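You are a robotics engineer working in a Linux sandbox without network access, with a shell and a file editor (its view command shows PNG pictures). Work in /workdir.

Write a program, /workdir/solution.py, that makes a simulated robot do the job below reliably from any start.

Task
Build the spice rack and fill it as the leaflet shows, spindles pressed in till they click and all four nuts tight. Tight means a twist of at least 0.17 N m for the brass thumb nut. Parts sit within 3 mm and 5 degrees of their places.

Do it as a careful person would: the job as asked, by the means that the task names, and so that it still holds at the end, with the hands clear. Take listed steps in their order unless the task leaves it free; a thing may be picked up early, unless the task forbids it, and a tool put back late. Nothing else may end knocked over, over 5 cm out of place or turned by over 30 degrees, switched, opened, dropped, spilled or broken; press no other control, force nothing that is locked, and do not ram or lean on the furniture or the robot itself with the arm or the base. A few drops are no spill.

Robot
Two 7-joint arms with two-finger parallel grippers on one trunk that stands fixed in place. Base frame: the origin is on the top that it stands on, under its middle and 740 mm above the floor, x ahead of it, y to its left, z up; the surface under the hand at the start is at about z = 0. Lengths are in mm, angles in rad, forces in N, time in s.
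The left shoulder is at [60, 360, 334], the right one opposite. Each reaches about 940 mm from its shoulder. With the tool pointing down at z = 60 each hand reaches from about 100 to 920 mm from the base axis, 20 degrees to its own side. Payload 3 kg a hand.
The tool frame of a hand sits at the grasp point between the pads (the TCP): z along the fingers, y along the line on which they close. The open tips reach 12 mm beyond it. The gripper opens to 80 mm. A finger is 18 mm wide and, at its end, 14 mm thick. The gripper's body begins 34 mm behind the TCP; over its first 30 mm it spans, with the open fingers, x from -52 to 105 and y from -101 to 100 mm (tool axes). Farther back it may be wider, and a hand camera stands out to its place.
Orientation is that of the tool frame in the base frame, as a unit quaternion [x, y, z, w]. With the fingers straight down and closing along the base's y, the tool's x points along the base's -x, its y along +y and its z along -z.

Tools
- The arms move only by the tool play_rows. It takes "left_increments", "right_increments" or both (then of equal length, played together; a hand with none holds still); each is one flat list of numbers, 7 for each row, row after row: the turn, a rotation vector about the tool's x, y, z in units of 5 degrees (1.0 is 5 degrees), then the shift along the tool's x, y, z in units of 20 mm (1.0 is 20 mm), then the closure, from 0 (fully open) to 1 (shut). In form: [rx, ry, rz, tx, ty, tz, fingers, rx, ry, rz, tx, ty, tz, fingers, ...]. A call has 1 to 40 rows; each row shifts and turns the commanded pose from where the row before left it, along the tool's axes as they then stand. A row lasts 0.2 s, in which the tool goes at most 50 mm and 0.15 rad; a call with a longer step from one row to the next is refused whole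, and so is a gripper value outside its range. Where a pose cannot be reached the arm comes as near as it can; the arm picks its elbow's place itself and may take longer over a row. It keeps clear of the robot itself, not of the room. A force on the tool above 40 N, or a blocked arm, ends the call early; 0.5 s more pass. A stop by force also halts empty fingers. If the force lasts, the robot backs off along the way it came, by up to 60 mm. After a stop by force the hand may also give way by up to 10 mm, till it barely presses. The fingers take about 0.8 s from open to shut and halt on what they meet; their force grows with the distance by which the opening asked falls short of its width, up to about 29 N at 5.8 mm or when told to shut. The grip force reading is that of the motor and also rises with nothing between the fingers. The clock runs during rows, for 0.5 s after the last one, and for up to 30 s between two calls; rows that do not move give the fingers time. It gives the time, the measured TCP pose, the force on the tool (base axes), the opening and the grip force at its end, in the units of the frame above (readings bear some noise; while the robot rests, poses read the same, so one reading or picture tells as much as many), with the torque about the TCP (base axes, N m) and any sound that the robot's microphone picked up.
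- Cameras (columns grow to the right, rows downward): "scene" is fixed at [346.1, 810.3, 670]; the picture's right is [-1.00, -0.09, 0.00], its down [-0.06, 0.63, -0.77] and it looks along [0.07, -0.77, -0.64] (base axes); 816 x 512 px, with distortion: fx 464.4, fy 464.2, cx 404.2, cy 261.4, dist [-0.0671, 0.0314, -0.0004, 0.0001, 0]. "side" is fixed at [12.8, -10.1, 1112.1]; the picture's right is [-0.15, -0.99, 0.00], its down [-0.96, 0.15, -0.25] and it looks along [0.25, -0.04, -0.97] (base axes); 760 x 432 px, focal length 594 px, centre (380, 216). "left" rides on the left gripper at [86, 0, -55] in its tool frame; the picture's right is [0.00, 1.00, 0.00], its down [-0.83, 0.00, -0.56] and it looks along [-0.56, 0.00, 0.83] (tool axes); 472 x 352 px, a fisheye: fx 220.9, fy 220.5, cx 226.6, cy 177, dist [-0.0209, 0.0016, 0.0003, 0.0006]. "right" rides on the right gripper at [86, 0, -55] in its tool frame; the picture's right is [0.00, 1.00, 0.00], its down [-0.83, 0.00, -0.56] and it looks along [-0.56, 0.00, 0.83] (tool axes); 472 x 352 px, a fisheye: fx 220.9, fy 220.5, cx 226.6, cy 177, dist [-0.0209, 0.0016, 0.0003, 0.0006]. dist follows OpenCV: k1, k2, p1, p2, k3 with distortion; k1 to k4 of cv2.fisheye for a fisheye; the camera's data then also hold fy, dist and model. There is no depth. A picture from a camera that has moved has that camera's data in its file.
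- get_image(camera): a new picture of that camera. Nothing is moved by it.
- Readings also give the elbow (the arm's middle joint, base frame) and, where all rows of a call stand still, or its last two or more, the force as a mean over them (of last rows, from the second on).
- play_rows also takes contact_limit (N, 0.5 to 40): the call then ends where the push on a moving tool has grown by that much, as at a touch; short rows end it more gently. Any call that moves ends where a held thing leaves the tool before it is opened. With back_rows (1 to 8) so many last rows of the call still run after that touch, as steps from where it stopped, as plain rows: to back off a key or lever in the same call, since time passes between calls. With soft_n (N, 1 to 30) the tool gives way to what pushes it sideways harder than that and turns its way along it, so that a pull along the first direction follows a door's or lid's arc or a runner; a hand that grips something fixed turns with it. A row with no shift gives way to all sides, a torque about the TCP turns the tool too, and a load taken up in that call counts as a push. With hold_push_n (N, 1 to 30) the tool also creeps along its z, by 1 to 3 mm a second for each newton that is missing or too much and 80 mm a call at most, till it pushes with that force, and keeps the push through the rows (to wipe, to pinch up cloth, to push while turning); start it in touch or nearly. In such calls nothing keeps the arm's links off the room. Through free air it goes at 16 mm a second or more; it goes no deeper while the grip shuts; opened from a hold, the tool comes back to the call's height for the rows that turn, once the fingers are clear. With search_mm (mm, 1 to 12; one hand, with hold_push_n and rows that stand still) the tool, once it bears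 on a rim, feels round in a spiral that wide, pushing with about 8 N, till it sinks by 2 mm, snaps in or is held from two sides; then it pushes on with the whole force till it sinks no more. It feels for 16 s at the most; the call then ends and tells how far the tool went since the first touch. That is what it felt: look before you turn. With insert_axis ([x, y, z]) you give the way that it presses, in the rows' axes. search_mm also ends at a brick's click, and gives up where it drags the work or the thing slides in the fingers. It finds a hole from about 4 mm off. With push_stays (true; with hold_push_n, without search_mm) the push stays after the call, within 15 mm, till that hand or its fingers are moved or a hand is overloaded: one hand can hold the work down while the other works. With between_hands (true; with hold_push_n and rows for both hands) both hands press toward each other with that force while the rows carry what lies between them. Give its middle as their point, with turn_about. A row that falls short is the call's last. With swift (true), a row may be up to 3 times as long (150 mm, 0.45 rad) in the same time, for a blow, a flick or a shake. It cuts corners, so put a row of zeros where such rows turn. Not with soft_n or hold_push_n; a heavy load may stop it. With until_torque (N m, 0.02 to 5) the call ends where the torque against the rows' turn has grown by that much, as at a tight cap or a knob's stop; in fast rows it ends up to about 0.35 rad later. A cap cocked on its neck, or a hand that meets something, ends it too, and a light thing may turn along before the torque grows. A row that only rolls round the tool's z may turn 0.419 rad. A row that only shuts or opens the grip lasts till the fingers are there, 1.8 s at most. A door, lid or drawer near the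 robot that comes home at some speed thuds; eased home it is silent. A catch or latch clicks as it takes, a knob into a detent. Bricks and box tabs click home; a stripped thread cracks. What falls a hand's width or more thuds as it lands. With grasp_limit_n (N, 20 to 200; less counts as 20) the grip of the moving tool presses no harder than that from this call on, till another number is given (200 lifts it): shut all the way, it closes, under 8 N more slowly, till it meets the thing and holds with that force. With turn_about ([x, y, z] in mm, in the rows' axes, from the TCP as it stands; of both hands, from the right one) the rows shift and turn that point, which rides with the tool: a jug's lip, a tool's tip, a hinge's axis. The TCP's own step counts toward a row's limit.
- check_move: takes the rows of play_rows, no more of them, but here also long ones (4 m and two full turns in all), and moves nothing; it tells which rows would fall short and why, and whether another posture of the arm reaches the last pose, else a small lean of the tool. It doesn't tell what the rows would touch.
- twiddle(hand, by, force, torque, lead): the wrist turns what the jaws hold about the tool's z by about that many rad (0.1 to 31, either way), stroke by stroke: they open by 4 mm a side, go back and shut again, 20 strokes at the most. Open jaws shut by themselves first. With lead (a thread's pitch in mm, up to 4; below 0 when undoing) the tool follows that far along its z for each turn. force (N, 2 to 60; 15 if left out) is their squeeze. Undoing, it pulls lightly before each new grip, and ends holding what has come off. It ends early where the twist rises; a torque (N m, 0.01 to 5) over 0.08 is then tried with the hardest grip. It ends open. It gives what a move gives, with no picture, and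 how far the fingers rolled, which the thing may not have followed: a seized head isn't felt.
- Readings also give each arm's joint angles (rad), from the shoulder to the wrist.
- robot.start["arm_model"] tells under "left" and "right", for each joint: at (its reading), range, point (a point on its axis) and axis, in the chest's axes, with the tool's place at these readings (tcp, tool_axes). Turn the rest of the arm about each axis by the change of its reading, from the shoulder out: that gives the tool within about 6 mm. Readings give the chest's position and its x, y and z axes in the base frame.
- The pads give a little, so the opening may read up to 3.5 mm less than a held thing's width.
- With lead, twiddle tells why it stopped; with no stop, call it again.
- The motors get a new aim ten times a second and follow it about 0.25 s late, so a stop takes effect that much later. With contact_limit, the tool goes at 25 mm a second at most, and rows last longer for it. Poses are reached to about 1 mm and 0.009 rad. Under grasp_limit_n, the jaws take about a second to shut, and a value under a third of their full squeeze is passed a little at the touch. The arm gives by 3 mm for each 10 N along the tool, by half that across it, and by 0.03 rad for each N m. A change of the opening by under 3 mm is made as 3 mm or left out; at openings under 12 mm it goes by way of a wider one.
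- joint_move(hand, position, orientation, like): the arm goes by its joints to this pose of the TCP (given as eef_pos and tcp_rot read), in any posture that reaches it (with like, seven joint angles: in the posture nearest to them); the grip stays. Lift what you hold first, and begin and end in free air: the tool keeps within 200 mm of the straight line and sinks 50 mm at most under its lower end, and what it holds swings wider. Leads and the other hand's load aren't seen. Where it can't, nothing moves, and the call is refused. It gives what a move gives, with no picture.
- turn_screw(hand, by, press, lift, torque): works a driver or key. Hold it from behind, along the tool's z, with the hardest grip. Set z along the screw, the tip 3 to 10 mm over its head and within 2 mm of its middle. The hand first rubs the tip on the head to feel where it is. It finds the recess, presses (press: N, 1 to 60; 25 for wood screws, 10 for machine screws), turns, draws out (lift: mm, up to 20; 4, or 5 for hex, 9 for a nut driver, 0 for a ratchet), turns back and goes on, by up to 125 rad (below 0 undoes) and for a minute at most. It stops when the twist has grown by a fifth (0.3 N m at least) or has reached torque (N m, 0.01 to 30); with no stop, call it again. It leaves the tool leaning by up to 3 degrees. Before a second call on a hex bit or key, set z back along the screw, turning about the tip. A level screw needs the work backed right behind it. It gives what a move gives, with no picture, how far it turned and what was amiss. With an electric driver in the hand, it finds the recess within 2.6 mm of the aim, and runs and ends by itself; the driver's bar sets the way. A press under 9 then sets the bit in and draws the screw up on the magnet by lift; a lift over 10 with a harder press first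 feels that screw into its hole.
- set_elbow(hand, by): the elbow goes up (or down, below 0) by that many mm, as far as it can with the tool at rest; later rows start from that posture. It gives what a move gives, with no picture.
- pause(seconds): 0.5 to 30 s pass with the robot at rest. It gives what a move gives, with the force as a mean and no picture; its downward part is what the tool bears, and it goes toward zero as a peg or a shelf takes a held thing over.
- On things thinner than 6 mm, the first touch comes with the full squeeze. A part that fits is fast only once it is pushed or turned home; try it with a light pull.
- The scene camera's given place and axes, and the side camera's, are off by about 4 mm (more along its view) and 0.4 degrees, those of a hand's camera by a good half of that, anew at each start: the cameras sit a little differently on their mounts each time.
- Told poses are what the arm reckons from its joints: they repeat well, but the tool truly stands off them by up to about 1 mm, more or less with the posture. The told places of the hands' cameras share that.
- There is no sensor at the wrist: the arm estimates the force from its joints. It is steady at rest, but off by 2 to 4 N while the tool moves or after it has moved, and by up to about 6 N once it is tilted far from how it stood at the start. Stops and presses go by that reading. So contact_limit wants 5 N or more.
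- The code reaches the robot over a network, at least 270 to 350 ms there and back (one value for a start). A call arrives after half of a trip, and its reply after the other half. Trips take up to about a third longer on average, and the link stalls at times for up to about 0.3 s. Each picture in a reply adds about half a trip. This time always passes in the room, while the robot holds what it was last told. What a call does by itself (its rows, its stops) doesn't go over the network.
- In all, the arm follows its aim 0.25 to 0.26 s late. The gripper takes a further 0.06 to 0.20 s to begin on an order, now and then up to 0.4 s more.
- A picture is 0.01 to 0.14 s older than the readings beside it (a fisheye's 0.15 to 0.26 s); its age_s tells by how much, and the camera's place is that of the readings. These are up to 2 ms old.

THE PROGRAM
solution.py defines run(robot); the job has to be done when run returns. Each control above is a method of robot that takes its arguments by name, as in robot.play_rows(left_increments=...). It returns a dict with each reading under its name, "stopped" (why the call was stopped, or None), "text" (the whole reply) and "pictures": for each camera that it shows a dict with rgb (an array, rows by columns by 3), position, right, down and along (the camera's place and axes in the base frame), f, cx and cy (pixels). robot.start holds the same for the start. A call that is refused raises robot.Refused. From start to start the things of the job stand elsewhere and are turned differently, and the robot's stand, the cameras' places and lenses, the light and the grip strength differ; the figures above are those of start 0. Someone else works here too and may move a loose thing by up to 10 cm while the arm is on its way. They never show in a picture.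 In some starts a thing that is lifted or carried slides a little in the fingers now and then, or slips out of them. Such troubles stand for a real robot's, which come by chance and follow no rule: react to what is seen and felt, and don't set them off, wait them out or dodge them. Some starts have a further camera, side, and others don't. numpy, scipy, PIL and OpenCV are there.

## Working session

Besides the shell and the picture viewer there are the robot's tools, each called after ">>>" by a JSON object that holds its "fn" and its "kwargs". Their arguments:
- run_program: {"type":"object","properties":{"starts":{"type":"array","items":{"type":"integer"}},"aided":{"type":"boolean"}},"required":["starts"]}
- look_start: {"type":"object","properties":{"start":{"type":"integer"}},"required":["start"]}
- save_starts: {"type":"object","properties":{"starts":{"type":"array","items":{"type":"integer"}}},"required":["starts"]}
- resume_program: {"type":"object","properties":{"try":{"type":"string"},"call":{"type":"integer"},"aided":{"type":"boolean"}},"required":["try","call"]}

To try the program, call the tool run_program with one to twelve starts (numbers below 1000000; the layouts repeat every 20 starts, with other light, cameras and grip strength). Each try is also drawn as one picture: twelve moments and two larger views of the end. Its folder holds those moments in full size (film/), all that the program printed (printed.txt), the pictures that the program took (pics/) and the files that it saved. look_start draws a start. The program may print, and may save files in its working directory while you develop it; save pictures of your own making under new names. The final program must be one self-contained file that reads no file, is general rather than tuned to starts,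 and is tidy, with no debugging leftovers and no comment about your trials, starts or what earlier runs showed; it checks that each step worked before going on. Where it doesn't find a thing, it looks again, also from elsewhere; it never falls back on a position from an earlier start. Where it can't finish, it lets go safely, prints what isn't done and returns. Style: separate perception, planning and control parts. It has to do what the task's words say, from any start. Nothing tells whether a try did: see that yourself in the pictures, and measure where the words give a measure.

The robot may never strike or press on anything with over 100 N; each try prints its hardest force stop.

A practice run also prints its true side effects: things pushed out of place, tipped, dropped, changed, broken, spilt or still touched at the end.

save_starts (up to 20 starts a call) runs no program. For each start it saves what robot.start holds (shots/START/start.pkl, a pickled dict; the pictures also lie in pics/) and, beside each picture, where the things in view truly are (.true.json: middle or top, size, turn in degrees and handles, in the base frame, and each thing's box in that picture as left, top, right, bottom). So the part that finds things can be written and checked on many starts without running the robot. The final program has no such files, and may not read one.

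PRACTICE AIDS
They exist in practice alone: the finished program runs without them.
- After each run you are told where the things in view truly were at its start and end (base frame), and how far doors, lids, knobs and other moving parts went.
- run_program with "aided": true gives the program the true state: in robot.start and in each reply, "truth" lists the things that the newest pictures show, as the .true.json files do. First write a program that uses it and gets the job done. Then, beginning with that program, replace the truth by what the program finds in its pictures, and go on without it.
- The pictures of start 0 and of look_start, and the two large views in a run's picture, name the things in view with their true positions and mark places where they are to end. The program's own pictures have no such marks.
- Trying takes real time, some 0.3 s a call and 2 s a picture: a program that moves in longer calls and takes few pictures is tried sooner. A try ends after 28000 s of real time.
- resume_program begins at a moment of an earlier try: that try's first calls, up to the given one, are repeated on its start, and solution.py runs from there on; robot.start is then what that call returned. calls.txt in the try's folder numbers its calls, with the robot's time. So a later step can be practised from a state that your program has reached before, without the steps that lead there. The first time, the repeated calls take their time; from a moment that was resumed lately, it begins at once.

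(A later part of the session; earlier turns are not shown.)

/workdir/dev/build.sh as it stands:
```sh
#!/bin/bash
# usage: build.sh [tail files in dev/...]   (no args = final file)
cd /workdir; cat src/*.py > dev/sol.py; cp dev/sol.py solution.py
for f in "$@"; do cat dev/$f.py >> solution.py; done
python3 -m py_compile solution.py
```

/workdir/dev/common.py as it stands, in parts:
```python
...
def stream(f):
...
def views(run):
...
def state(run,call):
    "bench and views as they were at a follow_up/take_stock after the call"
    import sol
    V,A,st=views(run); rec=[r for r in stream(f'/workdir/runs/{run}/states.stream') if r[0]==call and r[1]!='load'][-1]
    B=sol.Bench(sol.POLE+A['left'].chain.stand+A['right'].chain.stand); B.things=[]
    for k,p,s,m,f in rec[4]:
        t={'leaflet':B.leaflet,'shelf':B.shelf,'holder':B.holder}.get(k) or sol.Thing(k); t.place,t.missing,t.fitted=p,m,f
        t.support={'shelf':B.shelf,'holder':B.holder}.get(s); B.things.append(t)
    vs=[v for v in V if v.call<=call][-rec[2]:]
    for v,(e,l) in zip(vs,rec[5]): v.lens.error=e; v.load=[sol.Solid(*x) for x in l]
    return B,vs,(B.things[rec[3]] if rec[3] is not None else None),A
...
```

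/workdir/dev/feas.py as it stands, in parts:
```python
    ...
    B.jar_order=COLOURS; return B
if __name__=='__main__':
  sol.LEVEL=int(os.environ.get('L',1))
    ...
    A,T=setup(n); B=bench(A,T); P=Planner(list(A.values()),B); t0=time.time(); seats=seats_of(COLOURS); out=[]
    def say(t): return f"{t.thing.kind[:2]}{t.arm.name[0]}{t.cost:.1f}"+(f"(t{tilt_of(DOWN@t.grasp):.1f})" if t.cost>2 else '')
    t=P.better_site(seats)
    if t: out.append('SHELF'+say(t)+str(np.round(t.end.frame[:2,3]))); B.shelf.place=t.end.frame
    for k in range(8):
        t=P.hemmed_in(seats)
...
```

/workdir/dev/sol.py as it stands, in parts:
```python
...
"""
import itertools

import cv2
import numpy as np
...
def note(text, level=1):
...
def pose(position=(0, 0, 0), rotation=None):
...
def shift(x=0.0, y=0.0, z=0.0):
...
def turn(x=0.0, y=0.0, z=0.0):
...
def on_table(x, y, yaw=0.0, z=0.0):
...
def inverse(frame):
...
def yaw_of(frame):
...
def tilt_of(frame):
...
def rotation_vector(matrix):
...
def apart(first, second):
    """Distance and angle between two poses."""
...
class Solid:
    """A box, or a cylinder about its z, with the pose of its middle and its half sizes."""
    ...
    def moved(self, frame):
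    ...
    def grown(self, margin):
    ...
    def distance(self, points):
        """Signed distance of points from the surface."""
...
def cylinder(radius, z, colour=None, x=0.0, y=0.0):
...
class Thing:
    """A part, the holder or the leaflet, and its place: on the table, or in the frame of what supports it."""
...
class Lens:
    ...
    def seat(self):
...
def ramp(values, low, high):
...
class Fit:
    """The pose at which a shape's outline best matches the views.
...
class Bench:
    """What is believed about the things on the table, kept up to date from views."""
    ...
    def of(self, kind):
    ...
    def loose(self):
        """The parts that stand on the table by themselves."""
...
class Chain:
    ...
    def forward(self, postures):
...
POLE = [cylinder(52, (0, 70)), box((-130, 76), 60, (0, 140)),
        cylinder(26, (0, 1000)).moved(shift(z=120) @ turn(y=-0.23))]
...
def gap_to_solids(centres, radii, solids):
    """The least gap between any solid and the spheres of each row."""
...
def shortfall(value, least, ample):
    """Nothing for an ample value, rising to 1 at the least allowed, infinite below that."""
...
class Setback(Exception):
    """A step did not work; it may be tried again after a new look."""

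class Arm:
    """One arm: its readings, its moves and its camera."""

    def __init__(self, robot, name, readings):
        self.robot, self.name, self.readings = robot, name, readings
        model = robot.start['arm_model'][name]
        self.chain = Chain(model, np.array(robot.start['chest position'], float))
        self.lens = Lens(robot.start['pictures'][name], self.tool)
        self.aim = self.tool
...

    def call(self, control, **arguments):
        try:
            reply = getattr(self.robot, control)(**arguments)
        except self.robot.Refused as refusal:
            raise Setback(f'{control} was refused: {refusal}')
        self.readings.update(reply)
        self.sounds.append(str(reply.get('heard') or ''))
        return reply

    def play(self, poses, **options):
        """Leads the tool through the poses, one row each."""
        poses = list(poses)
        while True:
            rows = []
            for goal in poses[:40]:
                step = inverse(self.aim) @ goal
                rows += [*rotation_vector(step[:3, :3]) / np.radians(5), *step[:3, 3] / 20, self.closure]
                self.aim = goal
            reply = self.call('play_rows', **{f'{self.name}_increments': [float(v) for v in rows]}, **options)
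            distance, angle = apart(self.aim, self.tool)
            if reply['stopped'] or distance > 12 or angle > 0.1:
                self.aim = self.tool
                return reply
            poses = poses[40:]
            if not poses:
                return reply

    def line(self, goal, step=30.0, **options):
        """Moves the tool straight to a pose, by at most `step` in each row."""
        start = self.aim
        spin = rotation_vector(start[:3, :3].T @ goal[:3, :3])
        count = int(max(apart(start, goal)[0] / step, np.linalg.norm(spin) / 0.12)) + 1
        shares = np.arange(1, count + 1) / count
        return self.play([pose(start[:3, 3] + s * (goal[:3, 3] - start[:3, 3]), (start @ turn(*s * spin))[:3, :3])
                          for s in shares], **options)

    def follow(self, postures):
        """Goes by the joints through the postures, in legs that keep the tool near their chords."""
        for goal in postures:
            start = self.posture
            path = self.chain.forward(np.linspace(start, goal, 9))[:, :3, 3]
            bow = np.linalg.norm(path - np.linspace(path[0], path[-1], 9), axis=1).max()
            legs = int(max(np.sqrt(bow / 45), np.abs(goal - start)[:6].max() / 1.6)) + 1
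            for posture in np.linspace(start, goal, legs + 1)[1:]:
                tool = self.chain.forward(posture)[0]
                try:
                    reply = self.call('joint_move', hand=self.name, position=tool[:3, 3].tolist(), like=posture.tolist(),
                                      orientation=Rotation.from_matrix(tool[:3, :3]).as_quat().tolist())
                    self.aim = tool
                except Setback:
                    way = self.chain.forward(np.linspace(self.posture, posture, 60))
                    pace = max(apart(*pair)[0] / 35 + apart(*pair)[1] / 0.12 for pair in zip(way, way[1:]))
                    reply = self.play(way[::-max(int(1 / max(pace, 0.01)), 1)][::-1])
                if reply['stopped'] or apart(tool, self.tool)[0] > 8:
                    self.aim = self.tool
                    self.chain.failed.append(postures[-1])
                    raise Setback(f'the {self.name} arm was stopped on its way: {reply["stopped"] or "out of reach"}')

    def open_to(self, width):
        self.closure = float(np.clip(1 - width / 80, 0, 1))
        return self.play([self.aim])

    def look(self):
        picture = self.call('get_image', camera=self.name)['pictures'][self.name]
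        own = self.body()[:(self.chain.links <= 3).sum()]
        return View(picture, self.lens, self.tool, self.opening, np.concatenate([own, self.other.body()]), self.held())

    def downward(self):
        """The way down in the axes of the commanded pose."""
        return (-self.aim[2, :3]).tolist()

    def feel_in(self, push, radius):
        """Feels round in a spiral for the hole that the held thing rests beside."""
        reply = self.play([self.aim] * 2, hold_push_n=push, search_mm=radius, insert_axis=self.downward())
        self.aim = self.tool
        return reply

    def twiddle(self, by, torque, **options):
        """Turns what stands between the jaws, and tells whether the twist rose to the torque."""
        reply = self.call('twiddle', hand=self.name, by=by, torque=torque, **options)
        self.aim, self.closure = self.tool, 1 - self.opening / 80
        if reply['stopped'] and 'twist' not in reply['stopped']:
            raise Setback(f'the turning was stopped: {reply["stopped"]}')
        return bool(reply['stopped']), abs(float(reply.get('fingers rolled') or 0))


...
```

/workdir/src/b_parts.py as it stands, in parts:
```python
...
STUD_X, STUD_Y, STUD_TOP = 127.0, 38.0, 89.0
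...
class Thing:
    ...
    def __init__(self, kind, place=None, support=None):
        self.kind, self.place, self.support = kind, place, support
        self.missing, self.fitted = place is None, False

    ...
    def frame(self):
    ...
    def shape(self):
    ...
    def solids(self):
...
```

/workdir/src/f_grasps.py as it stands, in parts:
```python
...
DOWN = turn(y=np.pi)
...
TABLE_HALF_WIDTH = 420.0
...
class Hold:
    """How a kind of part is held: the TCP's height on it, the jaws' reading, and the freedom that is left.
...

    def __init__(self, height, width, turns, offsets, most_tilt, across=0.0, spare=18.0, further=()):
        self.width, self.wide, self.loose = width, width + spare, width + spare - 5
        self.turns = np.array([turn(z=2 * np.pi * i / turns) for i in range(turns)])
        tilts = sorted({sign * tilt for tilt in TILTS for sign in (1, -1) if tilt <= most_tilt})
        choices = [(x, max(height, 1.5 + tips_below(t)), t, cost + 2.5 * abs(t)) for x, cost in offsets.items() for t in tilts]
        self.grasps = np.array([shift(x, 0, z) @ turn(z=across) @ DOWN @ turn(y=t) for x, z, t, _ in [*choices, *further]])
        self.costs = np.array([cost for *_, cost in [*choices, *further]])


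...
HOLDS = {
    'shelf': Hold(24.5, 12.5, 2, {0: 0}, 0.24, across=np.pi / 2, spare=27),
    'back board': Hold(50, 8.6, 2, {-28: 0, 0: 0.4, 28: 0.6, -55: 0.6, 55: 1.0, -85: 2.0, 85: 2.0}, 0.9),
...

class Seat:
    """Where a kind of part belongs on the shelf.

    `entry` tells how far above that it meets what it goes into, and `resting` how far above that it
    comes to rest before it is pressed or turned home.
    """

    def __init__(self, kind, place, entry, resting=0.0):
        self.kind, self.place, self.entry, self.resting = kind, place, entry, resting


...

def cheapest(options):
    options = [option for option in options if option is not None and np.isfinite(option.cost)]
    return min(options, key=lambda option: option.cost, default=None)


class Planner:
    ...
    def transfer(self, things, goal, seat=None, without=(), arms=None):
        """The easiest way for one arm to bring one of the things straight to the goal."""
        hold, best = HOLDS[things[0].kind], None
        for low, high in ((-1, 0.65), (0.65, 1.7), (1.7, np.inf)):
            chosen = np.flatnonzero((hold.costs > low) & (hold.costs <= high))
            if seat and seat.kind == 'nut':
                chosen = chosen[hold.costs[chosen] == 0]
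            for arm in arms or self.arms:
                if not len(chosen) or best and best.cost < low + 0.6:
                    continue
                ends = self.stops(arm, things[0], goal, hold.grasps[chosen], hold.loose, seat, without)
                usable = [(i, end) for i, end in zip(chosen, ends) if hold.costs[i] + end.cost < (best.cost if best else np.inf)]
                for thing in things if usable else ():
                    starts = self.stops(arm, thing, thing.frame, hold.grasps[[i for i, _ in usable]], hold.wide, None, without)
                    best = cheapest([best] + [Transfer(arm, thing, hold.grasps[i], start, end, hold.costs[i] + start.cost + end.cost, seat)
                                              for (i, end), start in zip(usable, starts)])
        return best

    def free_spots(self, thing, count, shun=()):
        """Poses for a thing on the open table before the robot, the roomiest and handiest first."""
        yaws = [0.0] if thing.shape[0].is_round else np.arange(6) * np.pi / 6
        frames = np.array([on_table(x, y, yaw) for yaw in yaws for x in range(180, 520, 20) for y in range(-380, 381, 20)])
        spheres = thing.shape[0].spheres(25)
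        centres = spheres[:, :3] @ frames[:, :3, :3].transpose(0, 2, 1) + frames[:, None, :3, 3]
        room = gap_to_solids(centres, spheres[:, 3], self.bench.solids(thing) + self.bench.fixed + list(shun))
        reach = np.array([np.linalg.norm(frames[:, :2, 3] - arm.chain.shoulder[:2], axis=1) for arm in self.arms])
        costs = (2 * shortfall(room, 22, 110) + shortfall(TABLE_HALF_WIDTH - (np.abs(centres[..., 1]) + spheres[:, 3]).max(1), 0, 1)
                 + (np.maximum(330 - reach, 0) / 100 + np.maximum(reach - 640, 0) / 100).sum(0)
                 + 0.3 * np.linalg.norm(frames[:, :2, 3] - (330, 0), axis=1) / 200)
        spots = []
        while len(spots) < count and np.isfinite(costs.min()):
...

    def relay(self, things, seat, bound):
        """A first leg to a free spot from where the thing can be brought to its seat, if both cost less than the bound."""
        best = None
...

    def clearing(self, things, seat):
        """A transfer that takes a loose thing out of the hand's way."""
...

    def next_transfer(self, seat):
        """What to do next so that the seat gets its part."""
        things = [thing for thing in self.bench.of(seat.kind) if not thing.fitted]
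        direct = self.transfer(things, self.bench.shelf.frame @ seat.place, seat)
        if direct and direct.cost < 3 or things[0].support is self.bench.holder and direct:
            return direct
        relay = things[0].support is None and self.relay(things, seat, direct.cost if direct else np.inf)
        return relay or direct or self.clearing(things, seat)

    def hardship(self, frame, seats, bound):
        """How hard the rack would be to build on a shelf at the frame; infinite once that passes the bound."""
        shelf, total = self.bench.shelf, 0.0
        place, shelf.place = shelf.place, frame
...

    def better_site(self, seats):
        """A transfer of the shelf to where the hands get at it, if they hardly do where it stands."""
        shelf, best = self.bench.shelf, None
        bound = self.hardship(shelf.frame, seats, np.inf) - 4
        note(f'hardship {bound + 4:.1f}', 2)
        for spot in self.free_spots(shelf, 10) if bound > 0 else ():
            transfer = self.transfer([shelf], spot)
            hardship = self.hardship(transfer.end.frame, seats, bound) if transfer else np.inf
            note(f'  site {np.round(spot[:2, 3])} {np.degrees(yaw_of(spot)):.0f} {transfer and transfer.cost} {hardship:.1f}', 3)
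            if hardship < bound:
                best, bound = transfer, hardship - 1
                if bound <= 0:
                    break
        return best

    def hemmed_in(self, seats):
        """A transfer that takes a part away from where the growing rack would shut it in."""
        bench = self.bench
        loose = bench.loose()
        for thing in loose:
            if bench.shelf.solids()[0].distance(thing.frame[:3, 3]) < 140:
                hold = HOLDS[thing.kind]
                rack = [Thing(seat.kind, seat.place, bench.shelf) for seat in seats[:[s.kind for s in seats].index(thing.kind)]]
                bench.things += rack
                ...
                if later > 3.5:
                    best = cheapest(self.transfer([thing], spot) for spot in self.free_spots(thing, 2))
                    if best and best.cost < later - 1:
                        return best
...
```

View /workdir/dev/o.png

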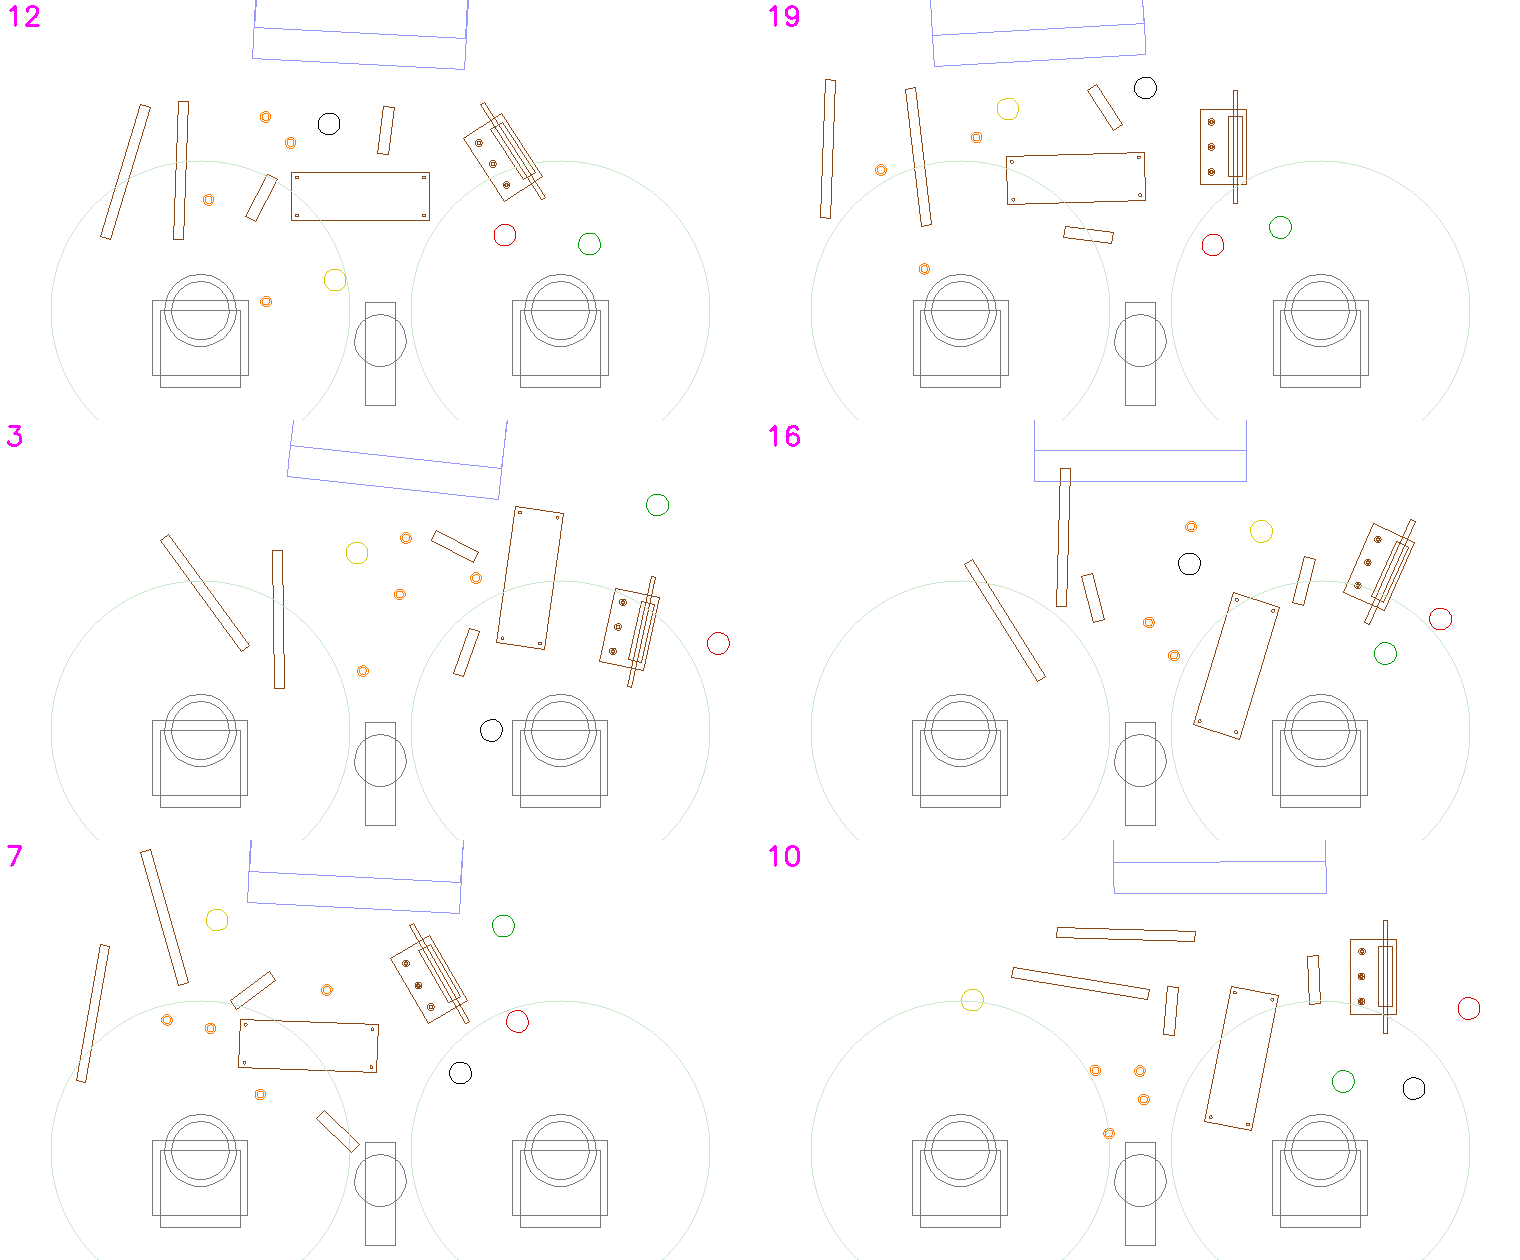

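```bash
cd /workdir && python3 - <<'E'
p='/workdir/src/f_grasps.py'; s=open(p).read()
s=s.replace("def __init__(self, height, width, turns, offsets, most_tilt, across=0.0, spare=18.0, further=()):","def __init__(self, height, width, turns, offsets, most_tilt, yaws=(0.0,), spare=18.0, further=()):")
s=s.replace('''        self.grasps = np.array([shift(x, 0, z) @ turn(z=across) @ DOWN @ turn(y=t) for x, z, t, _ in [*choices, *further]])
        self.costs = np.array([cost for *_, cost in [*choices, *further]])
''','''        choices += further
        self.grasps = np.array([on_table(x, 0, yaw, z) @ DOWN @ turn(y=t) for x, z, t, _ in choices for yaw in yaws])
        self.costs = np.repeat([cost for *_, cost in choices], len(yaws))
''')
s=s.replace("Hold(24.5, 12.5, 2, {0: 0}, 0.24, across=np.pi / 2, spare=27)","Hold(24.5, 12.5, 1, {0: 0}, 0.24, yaws=(np.pi / 2, -np.pi / 2), spare=27)")
a=s.index('    def free_spots('); b=s.index('    def relay(')
s=s[:a]+'''    def _table_poses(self, thing):
        """Poses for a thing on the table before the robot, the spheres that it fills there, and how unhandy each is."""
        yaws = [0.0] if thing.shape[0].is_round else yaw_of(thing.frame) + np.arange(-6, 6) * np.pi / 12
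        frames = np.array([on_table(x, y, yaw) for yaw in yaws for x in range(160, 560, 20) for y in range(-400, 401, 20)])
        spheres = thing.shape[0].spheres(25)
        centres = spheres[:, :3] @ frames[:, :3, :3].transpose(0, 2, 1) + frames[:, None, :3, 3]
        reach = np.array([np.linalg.norm(frames[:, :2, 3] - arm.chain.shoulder[:2], axis=1) for arm in self.arms])
        costs = ((np.maximum(330 - reach, 0) + np.maximum(reach - 640, 0)).sum(0) / 100
                 + np.linalg.norm(frames[:, :2, 3] - (330, 0), axis=1) / 700)
        kept = (np.abs(centres[..., 1]) + spheres[:, 3]).max(1) < TABLE_HALF_WIDTH
        return frames[kept], (centres[kept], spheres[:, 3]), costs[kept]

    @staticmethod
    def _best_apart(frames, costs, count):
        best = []
        while len(best) < count and np.isfinite(costs.min()):
            best.append(frames[costs.argmin()])
            alike = np.abs(frames[:, :2, 0] @ best[-1][:2, 0]) > 0.8
            costs[alike & (np.linalg.norm(frames[:, :2, 3] - best[-1][:2, 3], axis=1) < 70)] = np.inf
        return best

    def free_spots(self, thing, count, shun=()):
        """Poses for a thing on the open table, the roomiest and handiest first."""
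        frames, spheres, costs = self._table_poses(thing)
        costs += 2 * shortfall(gap_to_solids(*spheres, self.bench.solids(thing) + self.bench.fixed + list(shun)), 22, 110)
        return self._best_apart(frames, costs, count)

    def sites(self, count):
        """Poses for the shelf that leave a hand room to turn over each stud, even if parts have to make way."""
        bench = self.bench
        frames, spheres, costs = self._table_poses(bench.shelf)
        studs = np.array([(x, y, 130) for x in (-STUD_X, STUD_X) for y in (-STUD_Y, STUD_Y)])
        studs = studs @ frames[:, :3, :3].transpose(0, 2, 1) + frames[:, None, :3, 3]
        costs += (2 * shortfall(gap_to_solids(studs, 145.0, bench.fixed + bench.leaflet.solids()), 0, 70)
                  + shortfall(gap_to_solids(*spheres, bench.solids(bench.shelf, *bench.loose())), 25, 90))
        for thing in bench.loose():
            costs += bother_of_moving(thing) * (1 - 0.9 * ramp(gap_to_solids(*spheres, thing.solids()), 22, 23))
        return self._best_apart(frames, costs, count)

    def in_the_way(self, site):
        """The loose parts that stand on a site for the shelf."""
        spheres = self.bench.shelf.shape[0].moved(site).spheres(25)
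        return [thing for thing in self.bench.loose() if gap_to_solids(spheres[None, :, :3], spheres[:, 3], thing.solids()) < 17]

    def aside(self, thing, shun=()):
        """A transfer of a loose thing to a free spot."""
        best = None
        for spot in self.free_spots(thing, 5, shun):
            best = cheapest([best, self.transfer([thing], spot)])
            if best and best.end.cost < 1.5:
                break
        return best

'''+s[b:]
a=s.index('    def clearing('); b=s.index('    def next_transfer(')
s=s[:a]+'''    def clearing(self, things, goals, seat=None, shun=()):
        """A transfer that takes a loose thing out of the way, so that one of the things gets to one of the goals."""
        places = [thing.frame for thing in things] + goals[:1]
        distances = {other: min(other.solids()[0].distance(place[:3, 3]) for place in places) for other in self.bench.loose()}
        for other in sorted(distances, key=distances.get):
            if other not in things and distances[other] < 240:
                if any(self.transfer(things, goal, None if index else seat, [other]) for index, goal in enumerate(goals)):
                    radius = max(distances[other] + 50, 130)
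                    best = self.aside(other, [*shun, *(cylinder(radius, (0, 50), None, *place[:2, 3]) for place in places)])
                    if best:
                        return best
        return None

'''+s[b:]
a=s.index('    def next_transfer('); b=s.index('    def hardship(')
s=s[:a]+'''    def next_transfer(self, seat):
        """What to do next so that the seat gets its part."""
        things = [thing for thing in self.bench.of(seat.kind) if not thing.fitted]
        things = [thing for thing in things if thing.support is self.bench.shelf] or things
        goal = self.bench.shelf.frame @ seat.place
        direct = self.transfer(things, goal, seat)
        if direct and direct.cost < 3 or seat.kind in UNSTEADY:
            return direct or self.clearing(things, [goal], seat)
        return (self.relay(things, seat, direct.cost if direct else np.inf) or direct
                or self.clearing(things, [goal] + self.free_spots(things[0], 2), seat))

'''+s[b:]
a=s.index('    def better_site('); b=s.index('    def hemmed_in(')
s=s[:a]+'''    def better_site(self, seats):
        """Where the shelf has to go for the hands to get at it, or None if it may stay."""
        shelf, best = self.bench.shelf, None
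        bound = self.hardship(shelf.frame, seats, np.inf) - 4
        note(f'hardship {bound + 4:.1f}', 2)
        for site in self.sites(8) if bound > 0 else ():
            bother = sum(map(bother_of_moving, self.in_the_way(site)))
            if bother < bound and self.transfer([shelf], site, without=self.bench.loose()):
                hardship = bother + self.hardship(site, seats, bound - bother)
                note(f'  site {np.round(site[:2, 3])} {np.degrees(yaw_of(site)):.0f} {bother:.1f} {hardship:.1f}', 3)
                if hardship < bound:
                    best, bound = site, hardship - 1
        return best

    def towards_site(self, site):
        """What to do next so that the shelf gets to the site."""
        shelf = self.bench.shelf
        shun = [shelf.shape[0].grown(15).moved(site)]
        for thing in self.in_the_way(site):
            return self.aside(thing, shun) or self.clearing([thing], self.free_spots(thing, 2, shun), shun=shun)
        return self.transfer([shelf], site) or self.clearing([shelf], [site], shun=shun)

'''+s[b:]
s=s.replace('''                    best = cheapest(self.transfer([thing], spot) for spot in self.free_spots(thing, 2))
''','''                    best = self.aside(thing)
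''')
s=s.replace('''def cheapest(options):''','''def bother_of_moving(thing):
    return 0.8 + thing.shape[0].half[0] / 70


def cheapest(options):''')
s=s.replace('''class Seat:
''','''UNSTEADY = ('back board', 'spindle')


class Seat:
''')
s=s.replace('''hold.wide, None, without)
                    best =''','''hold.wide,
                                        thing.seat, without)
                    best =''')
open(p,'w').write(s)
p='/workdir/src/b_parts.py'; s=open(p).read()
s=s.replace("self.missing, self.fitted = place is None, False","self.missing, self.fitted, self.seat = place is None, False, None")
open(p,'w').write(s)
s=open('/workdir/dev/feas.py').read()
s=s.replace("""    t=P.better_site(seats)
    if t: out.append('SHELF'+say(t)+str(np.round(t.end.frame[:2,3]))); B.shelf.place=t.end.frame
""","""    site=P.better_site(seats)
    while site is not None:
        t=P.towards_site(site)
        if not t: out.append('SITE!!!'); break
        out.append('S'+say(t)); t.thing.place=t.end.frame
        if t.thing is B.shelf: out.append(str(np.round(site[:2,3]))); break
""").replace("""(f"(t{tilt_of(DOWN@t.grasp):.1f})" if t.cost>2 else '')""","""(f"(t{tilt_of(DOWN@t.grasp):.1f} {t.start.cost:.1f}{'F'*int(abs(t.start.postures[1,4])>1.5)} {t.end.cost:.1f}{'F'*int(abs(t.end.postures[1,4])>1.5)})" if t.cost>3 else '')""")
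open('/workdir/dev/feas.py','w').write(s)
E
dev/build.sh; cd dev; (python3 feas.py 0 1 2 3 4 5 6 7 8 9 > a.txt 2>&1 &  python3 feas.py 10 11 12 13 14 15 16 17 18 19 > b.txt 2>&1; wait); cat a.txt b.txt | cut -c1-400
```

```text
0 Sshl0.0 [260. -40.] 10s bal0.1 spl0.1 spl0.1 spl1.0 enl1.3 enr0.1 grr0.2 bol0.2 nul0.1 nur0.1 nur1.1> nul0.1 yer0.1> nur1.9 rer0.1 yer0.4 grr0.9 bll0.4 20s
1 Sshl0.0 [460. 300.] 7s bar2.5 spl0.5 spl1.1 spr3.3(t0.8 1.2 0.2) enl0.3 enr0.2 grr1.4 bor0.5 nul0.1 nur0.9 nul0.1 nur2.0 rer1.3 yel0.5 grr4.2(t0.9 0.9 1.0) bll0.4 29s
2 Sshr0.6 [320. 180.] 8s bar0.1 spr0.1 spr0.1 spr0.1 enr0.2 enl8.0(t0.6 1.8 1.6) grl2.7 bor1.6 nul1.0 nul1.7 nul2.0> nur0.5 nur5.3(t0.5 3.2 0.9)> nul0.1 rel0.5 yer0.4 grl1.6 blr0.4 24s
3 Snul0.1 Sshl0.5 [320.  20.] 14s bar2.0 spr1.3 spr2.0 spr2.7 enr0.6 enl0.1 grr0.3 bor2.2 nur0.5 nul0.1 nur0.7 nul1.6 rer0.3 yel0.4 grr0.4 bll3.6(t0.5 1.6 0.8) 44s
4 7s bal0.1 spl0.1 spl0.1 spl0.1 enl0.1 enr0.6 grr0.3 bol2.1 nul0.1 nur0.1 nul0.2 nur0.8 rer0.4 yel0.4 grr3.8(t0.8 0.8 1.0) bll2.2 24s
5 Sshl0.0 [ 340. -140.] 12s bar1.3 spr0.5 spr1.0 spl1.4 enr0.1 enr1.7 grl0.2 bor1.0 nur0.1 nur2.8 nur1.2> nur0.1 blr0.1> nul1.6> nul0.2 rel0.1 yel0.4 grl3.3(t0.5 1.4 0.7) blr0.4 47s
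6 3s bar0.1 spl0.1 spr0.1 spr0.1 enr2.4 enr2.9 grl6.6(t0.8 1.4 0.3) bol1.1 nur1.6 nul2.4> nul0.1 nul3.1(t0.4 2.0 0.3)> nur0.2 nul10.8(t1.0 5.4 1.9)> nul0.1 rel1.9 yel0.5 grr0.4 bll1.6 40s
7 Sshr0.0 [280. 100.] Hnur1.3 13s bar0.1 spr0.1 spr0.1 spr0.1 enr1.9 enr2.1 grl0.7 bol1.3 nur0.1 nur1.0 nur0.7> nul0.1 nur1.3> nur0.1 rel1.4 yer1.2 grr0.4 bll0.4 19s
8 Sshl0.0 [400.  20.] 11s bar0.3 spr0.1 spr0.2 spr0.8 enl0.8 bll0.2> enr7.5(t1.1 1.2 0.5) grr0.3 bor0.2 nul0.1 nur0.1 nul1.7 nur0.6> nur0.1 rer1.7 yel0.4 grr3.0(t0.8 0.1 1.0) blr0.4 43s
9 Snur0.1 Sshl0.0 [320. -60.] 9s bar1.3 spr0.6 spr1.3 spr1.8 enl0.1 enr0.5 grr0.2 bor0.7 nul0.1 nul0.2 nul1.2 nur2.8 rer0.9 yel0.4 grr4.4(t0.9 0.8 1.3) bll1.2 28s
10 Sshl0.0 [ 320. -180.] 9s bar1.7 spr0.1 spr0.5 spr0.9 enl0.9 enl1.1 grl0.2 bol0.2 nul0.1 nur0.1 nul0.2 nur3.3(t0.2 2.6 0.2)> nul0.1 rer0.3 yer1.1 grl2.8 blr2.6 19s
11 Sshr0.0 [280.  80.] 9s bal0.4 spr0.1 spr0.3 spl0.1 enr0.7 enr6.2(t0.1 2.0 0.9) grl1.3 bol0.6 nul0.1 nur0.8> nur1.0 nur2.5 nur5.2(t0.5 3.1 0.9)> nur0.1 rer0.2 yer0.4 grl4.2(t0.5 2.0 1.1) bll0.4 42s
12 8s bar0.4 spr0.2 spl0.2 spl0.1 enl3.6(t0.1 0.0 0.2) enr3.1(t0.0 0.0 0.1) grl1.3 bol1.5 nul0.1 nur0.1 nur1.4 yer1.0> nul7.8(t0.9 4.2 1.3)> nur0.1 rel0.9 yer0.4 grl3.4(t0.6 1.2 0.6) bll0.4 56s
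13 4s bar1.4 spr0.1 spr0.3 spr0.7 enl0.3 enr6.9(t0.9 1.3 0.3) grl0.4 bor0.3 nul0.3 nur0.1 nur1.9 rer0.9 yel0.4 grl2.7 bll0.4 14s
14 Sshr0.0 [280.  60.] 13s bar0.1 spr0.1 spr0.1 spl0.1 enl1.8 enl6.3(t0.8 3.0 1.3)> enr1.3 grl2.3 bol0.5 nur0.1 nur0.9> nur0.1 blr0.7> nur1.9 rel1.1 yer0.4 grl2.5 bll0.4 26s
15 11s bal0.1 spl0.6 spl0.1 spl0.1 enr0.3 enr1.2 grl1.2 bor0.6 nul0.1 nur0.1 nur0.4 rer0.1 yer0.4 grl0.8 bll1.2 15s
16 Sblr0.1 Sshl0.0 [ 360. -100.] 12s bar0.6 spr0.1 spr0.4 spr1.0 enr0.7 enl0.7 grr0.3 bol0.2 nul0.1 nul0.3 nul1.6 rer0.9 yel0.4 grr2.6 blr0.4 16s
17 Sshl0.0 [ 380. -160.] 11s bar1.3 spr0.4 spr1.1 spl1.3 enr0.1 enl0.6 grl0.2 bol0.2 yer0.1> nur0.1 nul0.4 nur1.0> nur0.2 rel0.3 yer0.6 grr0.4 blr0.4 17s
18 Srel0.1 Sshr0.2 [ 420. -360.] 9s bal0.1 spl0.7 spr0.4 spr0.4 enr0.7 enl3.3(t0.1 1.9 0.6) grl0.8 bol3.3(t0.5 0.2 0.7) nur0.1 nul1.8 nur2.1 rel0.1 yer1.1 grr0.4 bll2.0 25s
19 5s bar0.1 spr0.1 spr0.1 spl0.2 enr0.6 enr3.5(t0.1 0.0 0.2) grl0.2 bol1.3 nur0.1 nul0.9> nur0.3 nul12.4(t1.0 5.2 2.1)> nul0.1 rel1.1 yer0.4 grl0.6 bll0.4 25s
```

```bash
cd /workdir && python3 - <<'E'
p='/workdir/src/g_control.py'; s=open(p).read()
a=s.index('    def call(self'); b=s.index('    def line(self')
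s=s[:a]+'''    def call(self, control, **arguments):
        try:
            reply = getattr(self.robot, control)(**arguments)
        except self.robot.Refused as refusal:
            raise Refusal(f'{control} was refused: {refusal}')
        self.readings.update(reply)
        self.sounds.append(str(reply.get('heard') or ''))
        return reply

    def play(self, poses, **options):
        """Leads the tool through the poses, one row each; tells whether a touch that the options ask for ended that."""
        for first in range(0, len(poses), 40):
            rows = []
            for goal in poses[first:first + 40]:
                step = inverse(self.aim) @ goal
                rows += [*rotation_vector(step[:3, :3]) / np.radians(5), *step[:3, 3] / 20, self.closure]
                self.aim = goal
            reply = self.call('play_rows', **{f'{self.name}_increments': [float(v) for v in rows]}, **options)
            distance, angle = apart(self.aim, self.tool)
            fell_short = 'out of reach' in reply['text'] and (distance > 2.5 or angle > 0.03)
            if reply['stopped'] or fell_short:
                self.aim = self.tool
                if options and reply['stopped'] and 'held thing' not in reply['stopped']:
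                    return True
                raise Setback(f'the {self.name} hand did not get there: {reply["stopped"] or "out of reach"}')
        return False

'''+s[b:]
a=s.index('    def follow(self'); b=s.index('    def open_to(')
s=s[:a]+'''    def follow(self, postures):
        """Goes by the joints through the postures, in legs that keep the tool near their chords.

        A leg that cannot be finished is gone back along, so that the arm is not left in a tight place.
        """
        for goal in postures:
            start = self.posture
            path = self.chain.forward(np.linspace(start, goal, 9))[:, :3, 3]
            bow = np.linalg.norm(path - np.linspace(path[0], path[-1], 9), axis=1).max()
            legs = np.linspace(start, goal, int(max(np.sqrt(bow / 45), np.abs(goal - start)[:6].max() / 1.6)) + 2)
            for before, posture in zip(legs, legs[1:]):
                try:
                    self._swing(posture)
                except Setback:
                    self.chain.failed.append(self.posture)
                    with suppress(Setback):
                        self._swing(before)
                    raise

    def _swing(self, posture):
        tool = self.chain.forward(posture)[0]
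        try:
            reply = self.call('joint_move', hand=self.name, position=tool[:3, 3].tolist(), like=posture.tolist(),
                              orientation=Rotation.from_matrix(tool[:3, :3]).as_quat().tolist())
        except Refusal:
            way = self.chain.forward(np.linspace(self.posture, posture, 60))
            pace = max(apart(*pair)[0] / 25 + apart(*pair)[1] / 0.12 for pair in zip(way, way[1:]))
            self.play(way[::-max(int(1 / max(pace, 0.01)), 1)][::-1])
            return
        self.aim = tool
        if reply['stopped'] or apart(tool, self.tool)[0] > 8:
            self.aim = self.tool
            raise Setback(f'the {self.name} arm did not get there: {reply["stopped"] or "out of reach"}')

'''+s[b:]
s=s.replace('''        return self.play([self.aim])

''','''        self.play([self.aim])

''')
s=s.replace('''        reply = self.play([self.aim] * 2, hold_push_n=push, search_mm=radius, insert_axis=self.downward())
        self.aim = self.tool
        return reply
''','''        self.play([self.aim] * 2, hold_push_n=push, search_mm=radius, insert_axis=(-self.aim[2, :3]).tolist())
        self.aim = self.tool
''')
a=s.index('    def downward('); b=s.index('    def feel_in(')
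s=s[:a]+s[b:]
s=s.replace('''        """Turns what stands between the jaws, and tells whether the twist rose to the torque."""''','''        """Turns what stands between the jaws; tells whether the twist rose to the torque, and how far the fingers rolled."""''')
s=s.replace('''class Arm:''','''class Refusal(Setback):
    """The robot would not make a move."""


class Arm:''')
s=s.replace('''    def line(self, goal, step=30.0, **options):
        """Moves the tool straight to a pose, by at most `step` in each row."""''','''    def line(self, goal, step=30.0, **options):
        """Moves the tool straight to a pose, by at most `step` in each row; tells what `play` tells."""''')
open(p,'w').write(s)
p='/workdir/src/a_geometry.py'; s=open(p).read()
s=s.replace("import itertools\n","import itertools\nfrom contextlib import contextmanager, suppress\n")
open(p,'w').write(s)
E
cat > dev/inhand.py <<'E'
from common import *
import sol,sys,re,collections
from sol import *
def records(run):
    V,A,st=views(run); S=stream(f'/workdir/runs/{run}/states.stream'); notes=open(f'/workdir/runs/{run}/notes.txt').read()
    for i,r in enumerate(S[:-1]):
        if r[1]!='load' or S[i+1][1]!='follow': continue
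        rec=S[i+1]; vs=[v for v in V if v.call<=r[0]][-r[2]:]
        for v,(e,l) in zip(vs,rec[5]): v.lens.error=e; v.load=[Solid(*x) for x in l]
        B=Bench(POLE+A['left'].chain.stand+A['right'].chain.stand); B.things=[]
        for k,p,s,m,f in rec[4]:
            t={'leaflet':B.leaflet,'shelf':B.shelf,'holder':B.holder}.get(k) or Thing(k); t.place,t.missing,t.fitted=p,m,f
            t.support={'shelf':B.shelf,'holder':B.holder}.get(s); B.things.append(t)
        m=re.search(r'\[%d \d+s\] +TRUE held [a-z ]+(\[.*)'%r[0],notes)
        yield r[0],Thing(r[3],r[4]),vs,B,(m[1] if m else '')
if __name__=='__main__':
  out=collections.defaultdict(list)
  for run in sys.argv[1:]:
    for call,t,vs,B,true in records(run):
        others=B.fixed+B.solids(); down=-t.place[:3,2]; piv=pose(rotation=np.column_stack([np.cross((0,1,0),down),(0,1,0),down]))
        still=Fit(t.shape,t.place,vs,others,np.full(6,.02),(2,),piv,True)
        f=Fit(t.shape,t.place,vs,others,(0.5,0.5,8,0.5,10,0.5),(14,8,4,2,2),piv,True)
        out[t.kind.split()[-1]].append('%s@%d z%.1f p%.1f d%.1f,%.1f s%.2f>%.2f n%d T%s'%(run[-2:],call,f.values[2],np.degrees(f.values[4]/100),f.doubt[2],f.doubt[4],still.share,f.share,f.count,re.sub(' +',' ',true.split(' yaw')[0]).replace(' tilt ','t')))
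  pickle.dump(dict(out),open('/tmp/inhand.pkl','wb'))
  for k,v in out.items(): print(k); [print('  ',' | '.join(v[i:i+2])) for i in range(0,len(v),2)]
E
dev/build.sh; cd dev; python3 inhand.py 022_start{20,24,28,29,30,31,32} 020_start25 | cut -c1-150 | head -75
```

```text
shelf
   20@65 z0.8 p0.1 d0.3,0.4 s0.65>0.94 n213 T[ 0.4 0.5 -0.7]t0 | 29@61 z-0.2 p0.2 d0.3,0.4 s0.96>1.00 n163 T[-0.1 -0.1 -0.5]t0
   30@64 z0.5 p0.1 d0.3,0.4 s0.95>0.99 n200 T[1.2 0.9 0. ]t0 | 31@76 z1.0 p0.0 d0.3,0.4 s0.51>0.93 n253 T[-0.4 -0.3 0.2]t0
board
   20@87 z2.7 p-0.1 d1.3,0.6 s0.39>0.80 n92 T[-0.2 -0.4 0.1]t0 | 20@98 z3.5 p1.4 d1.3,0.3 s0.30>0.96 n138 T[ 0.6 0.3 -0.9]t0
   20@109 z2.8 p1.7 d1.2,0.3 s0.18>0.97 n125 T[ 0.6 -0.2 -0.9]t0 | 20@120 z1.4 p0.6 d1.2,0.3 s0.14>1.00 n118 T[ 0.4 -0.5 -1.8]t0
   20@132 z1.0 p0.9 d1.2,0.3 s0.08>0.97 n139 T[ 0.2 1.2 -3.9]t0 | 24@64 z1.5 p-0.8 d1.7,1.7 s0.53>0.97 n58 T[ 0.4 -0.2 -0.3]t0
   24@147 z0.6 p-0.9 d0.4,0.4 s0.57>0.77 n226 T[ 0.1 -0. 0.1]t0 | 24@171 z2.0 p-0.5 d1.1,1.4 s0.90>0.97 n180 T[ 0.8 0.3 -0.9]t0
   28@67 z2.5 p0.1 d2.2,2.6 s0.22>1.00 n36 T[0.5 0.6 0.4]t0 | 28@155 z0.1 p-0.4 d0.5,0.8 s0.94>0.95 n185 T[-0.7 -0.9 0. ]t1
   29@106 z1.7 p0.8 d2.3,2.6 s0.00>0.97 n36 T[ 0.3 -0.7 -0.1]t0 | 29@117 z0.8 p0.5 d2.4,2.8 s0.00>1.00 n32 T[ 0.4 -0. -0.9]t0
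   29@128 z-0.0 p0.7 d2.3,2.7 s0.00>1.00 n33 T[ 0.2 0.4 -1.9]t0 | 29@139 z-0.5 p0.9 d2.3,2.7 s0.00>0.97 n34 T[-0.3 0.1 -3.2]t0
   30@88 z0.1 p-0.8 d2.2,2.6 s0.87>1.00 n32 T[0.2 1. 0.4]t0 | 30@274 z0.6 p0.1 d0.6,0.7 s0.98>0.97 n164 T[-0.3 0.1 0.1]t0
   30@295 z1.3 p0.5 d0.7,1.1 s0.99>1.00 n140 T[-0. -0.4 -0.2]t1 | 31@96 z2.2 p-1.1 d1.3,0.5 s0.39>1.00 n78 T[ 0.1 -0.1 0.8]t0
   31@107 z1.2 p-0.2 d1.1,0.3 s0.16>0.98 n217 T[ 0.4 0.7 -0.7]t0 | 31@118 z0.4 p-0.3 d1.2,0.4 s0.52>0.98 n88 T[ 0.8 -0.6 -1.9]t0
   31@153 z0.3 p-0.3 d1.2,0.4 s0.48>0.91 n109 T[ 0. -0.2 -3. ]t0 | 32@71 z3.1 p0.6 d1.1,0.2 s0.15>0.99 n166 T[0.6 0.8 0.7]t1
   32@160 z0.4 p-0.3 d0.5,0.7 s0.83>0.83 n166 T[-0.9 0.4 -0.1]t0 | 32@185 z1.7 p0.5 d1.7,2.6 s0.51>1.00 n135 T[-0.5 -0.4 -0. ]t0
   32@210 z0.9 p-0.1 d0.4,0.6 s0.46>0.70 n243 T[-0.2 1. 0.3]t0
spindle
   20@154 z1.2 p-2.1 d0.4,1.2 s0.67>0.94 n48 T[ 0.2 0.1 -1.2]t0 | 20@166 z-2.1 p-15.7 d0.4,1.5 s0.25>1.00 n25 T[-5.4 -0.2 -4.1]t15
   20@177 z-3.5 p-11.7 d0.4,2.8 s0.00>0.00 n31 T[-8.3 0.4 -7. ]t28 | 20@188 z4.4 p-17.9 d0.6,2.4 s0.00>0.00 n37 T[-13. -0.1 -13.7]t57
   20@194 z4.8 p-7.9 d0.5,2.1 s0.00>0.00 n51 T[-12.6 0.4 -13.8]t57 | 20@203 z5.3 p-0.5 d0.6,9.6 s0.00>0.50 n16 T[-12.6 -0.3 -13.8]t57
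   20@214 z5.3 p-0.2 d0.7,10.0 s0.00>0.19 n31 T[-13.4 0. -13.6]t57 | 20@223 z4.6 p-6.9 d0.5,1.9 s0.04>0.14 n50 T[-12.8 -0.4 -14.3]t57
   24@84 z2.8 p-2.5 d0.5,1.2 s0.79>0.90 n126 T[-0.2 -0.6 -0.2]t0 | 24@105 z1.9 p-2.0 d0.5,1.3 s0.86>0.89 n137 T[-0.9 -0.6 -0.2]t1
   24@126 z3.3 p-1.7 d0.4,1.2 s0.66>0.90 n122 T[ 0.3 -0.5 1.6]t0 | 28@87 z1.5 p-2.7 d0.6,1.2 s0.86>0.90 n126 T[-0.8 0.4 -0.2]t1
   28@109 z2.9 p-5.2 d1.3,2.9 s0.63>0.92 n97 T[-0.1 -0. 0. ]t0 | 28@130 z0.1 p-0.3 d4.9,3.5 s1.00>1.00 n14 T[-0.3 0.2 -0.2]t0
   29@162 z-0.4 p-1.0 d0.5,1.1 s0.49>0.89 n110 T[ 0.5 0.4 -0.7]t0 | 29@173 z-3.9 p-9.6 d0.5,1.2 s0.13>0.96 n52 T[-2.1 0.4 -4.4]t8
   30@108 z-0.6 p-0.1 d0.4,1.3 s0.82>0.85 n102 T[ 0.1 -0.4 -0.5]t0 | 30@162 z-0.2 p0.4 d0.3,1.6 s0.84>0.84 n73 T[-0.1 -0.4 -0.3]t0
   30@249 z-0.7 p0.6 d1.9,6.1 s0.85>0.83 n95 T[ 0. 0.2 -0.1]t0 | 31@179 z-0.0 p-0.4 d8.0,9.2 s1.00>1.00 n12 T[0.5 0.3 0.2]t0
   31@185 z0.0 p-0.2 d8.0,9.2 s1.00>1.00 n12 T[ 0.6 0.3 -0.1]t0 | 31@196 z-0.0 p-0.2 d8.0,9.1 s0.92>0.92 n12 T[-1.1 -0.1 -7.1]t7
   31@207 z-0.1 p-0.3 d8.0,9.9 s0.00>0.00 n12 T[ -2.6 0.5 -12.7]t18 | 31@218 z-5.3 p-5.1 d0.6,9.2 s0.00>0.00 n5 T[ -3.6 0.2 -16. ]t29
   31@227 z-5.6 p0.0 d0.5,10.0 s0.00>0.05 n112 T[ -3.8 -0.5 -16.3]t29 | 31@234 z-6.4 p-10.7 d0.5,8.9 s0.00>0.00 n56 T[ -4. 0.1 -16.1]t29
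   31@242 z-5.7 p-1.6 d0.6,9.8 s0.00>0.00 n30 T[ -3.8 -0. -15.8]t29 | 32@92 z1.0 p-0.5 d0.5,1.6 s0.64>0.87 n86 T[ 0.2 0.5 -0.1]t0
   32@115 z1.8 p-0.6 d0.4,1.3 s0.67>0.87 n91 T[-0.3 0. 0. ]t0 | 32@135 z2.5 p-2.2 d0.5,1.3 s0.52>0.90 n96 T[ 0.6 -0.6 -0.2]t0
rail
   24@192 z1.7 p-0.2 d1.4,1.2 s0.80>1.00 n33 T[-0.2 0.1 -0.2]t0 | 24@216 z1.6 p4.2 d1.0,0.9 s0.73>1.00 n101 T[-0.4 -0.2 4.8]t4
   30@316 z1.1 p-1.1 d2.1,4.6 s0.97>1.00 n71 T[-0.1 0.6 -0.2]t0 | 30@336 z3.2 p1.5 d1.1,1.3 s0.90>1.00 n123 T[ 0.2 -0.2 -0.2]t0
   32@236 z2.1 p2.8 d0.9,1.0 s0.56>0.95 n117 T[ 0.7 -0.8 3.8]t3 | 32@258 z1.3 p0.3 d1.0,1.1 s0.46>0.81 n90 T[-0.3 0.1 3.1]t4
nut
   24@238 z2.9 p-3.5 d0.5,5.9 s0.19>1.00 n28 T[ 0.1 0.3 -0.4]t0 | 24@244 z1.5 p7.7 d0.5,6.8 s0.16>1.00 n34 T[-0.3 0.7 0.4]t0
   24@274 z1.4 p6.8 d0.5,7.9 s0.44>0.95 n39 T[-0.6 0.1 0.2]t0 | 24@306 z1.3 p9.0 d0.4,6.3 s0.38>0.88 n26 T
   24@337 z0.5 p9.6 d0.4,6.2 s0.58>0.90 n30 T[-0.9 -0.2 -0.3]t0 | 29@81 z0.4 p7.6 d0.3,4.4 s0.52>0.96 n24 T[-0.3 -0.3 0.6]t1
   30@369 z-0.3 p6.5 d0.5,7.6 s0.79>0.93 n27 T[-0.2 -0.6 -0.6]t0 | 30@394 z2.5 p-2.7 d0.5,5.8 s0.21>0.82 n28 T[-0.1 -0.5 0.4]t0
   30@423 z1.6 p-3.8 d0.5,4.1 s0.48>1.00 n60 T[-0.8 0.2 -1.1]t0 | 30@454 z-0.3 p6.0 d0.3,4.2 s1.00>0.97 n39 T
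   30@479 z0.3 p0.3 d0.7,9.6 s1.00>1.00 n11 T | 32@279 z1.2 p-1.4 d0.6,8.9 s0.38>0.89 n28 T
   32@336 z0.8 p7.9 d0.4,6.4 s0.42>1.00 n31 T[-0.1 0.2 -0.4]t0 | 32@459 z1.1 p10.7 d0.5,6.2 s0.54>0.83 n42 T[-0.3 -0.2 0.2]t0
jar
   24@371 z1.7 p-0.9 d1.0,5.8 s0.00>0.71 n24 T[-0.2 0.7 0.1]t0 | 24@396 z1.2 p-1.0 d0.8,4.5 s0.04>1.00 n26 T[-0.6 -1.1 -0.2]t0
   24@421 z3.5 p-0.6 d1.1,8.6 s0.47>1.00 n18 T[-1.1 0.7 -0.3]t1 | 24@443 z1.4 p1.6 d1.1,6.0 s0.00>1.00 n25 T[2.1 0.8 0.1]t0
   30@510 z-0.3 p-1.2 d0.9,5.0 s0.90>1.00 n20 T[0. 0.6 0.1]t0 | 30@533 z0.0 p-1.0 d0.8,4.8 s1.00>1.00 n19 T[0.7 0.1 0.3]t0
   30@554 z0.0 p0.0 d8.0,10.0 s0.00>0.00 n3 T[ 1.3 0.6 -0.1]t0 | 30@575 z-0.4 p-1.0 d0.9,5.0 s0.64>1.00 n14 T[-0.7 -0.2 -0.2]t0
```

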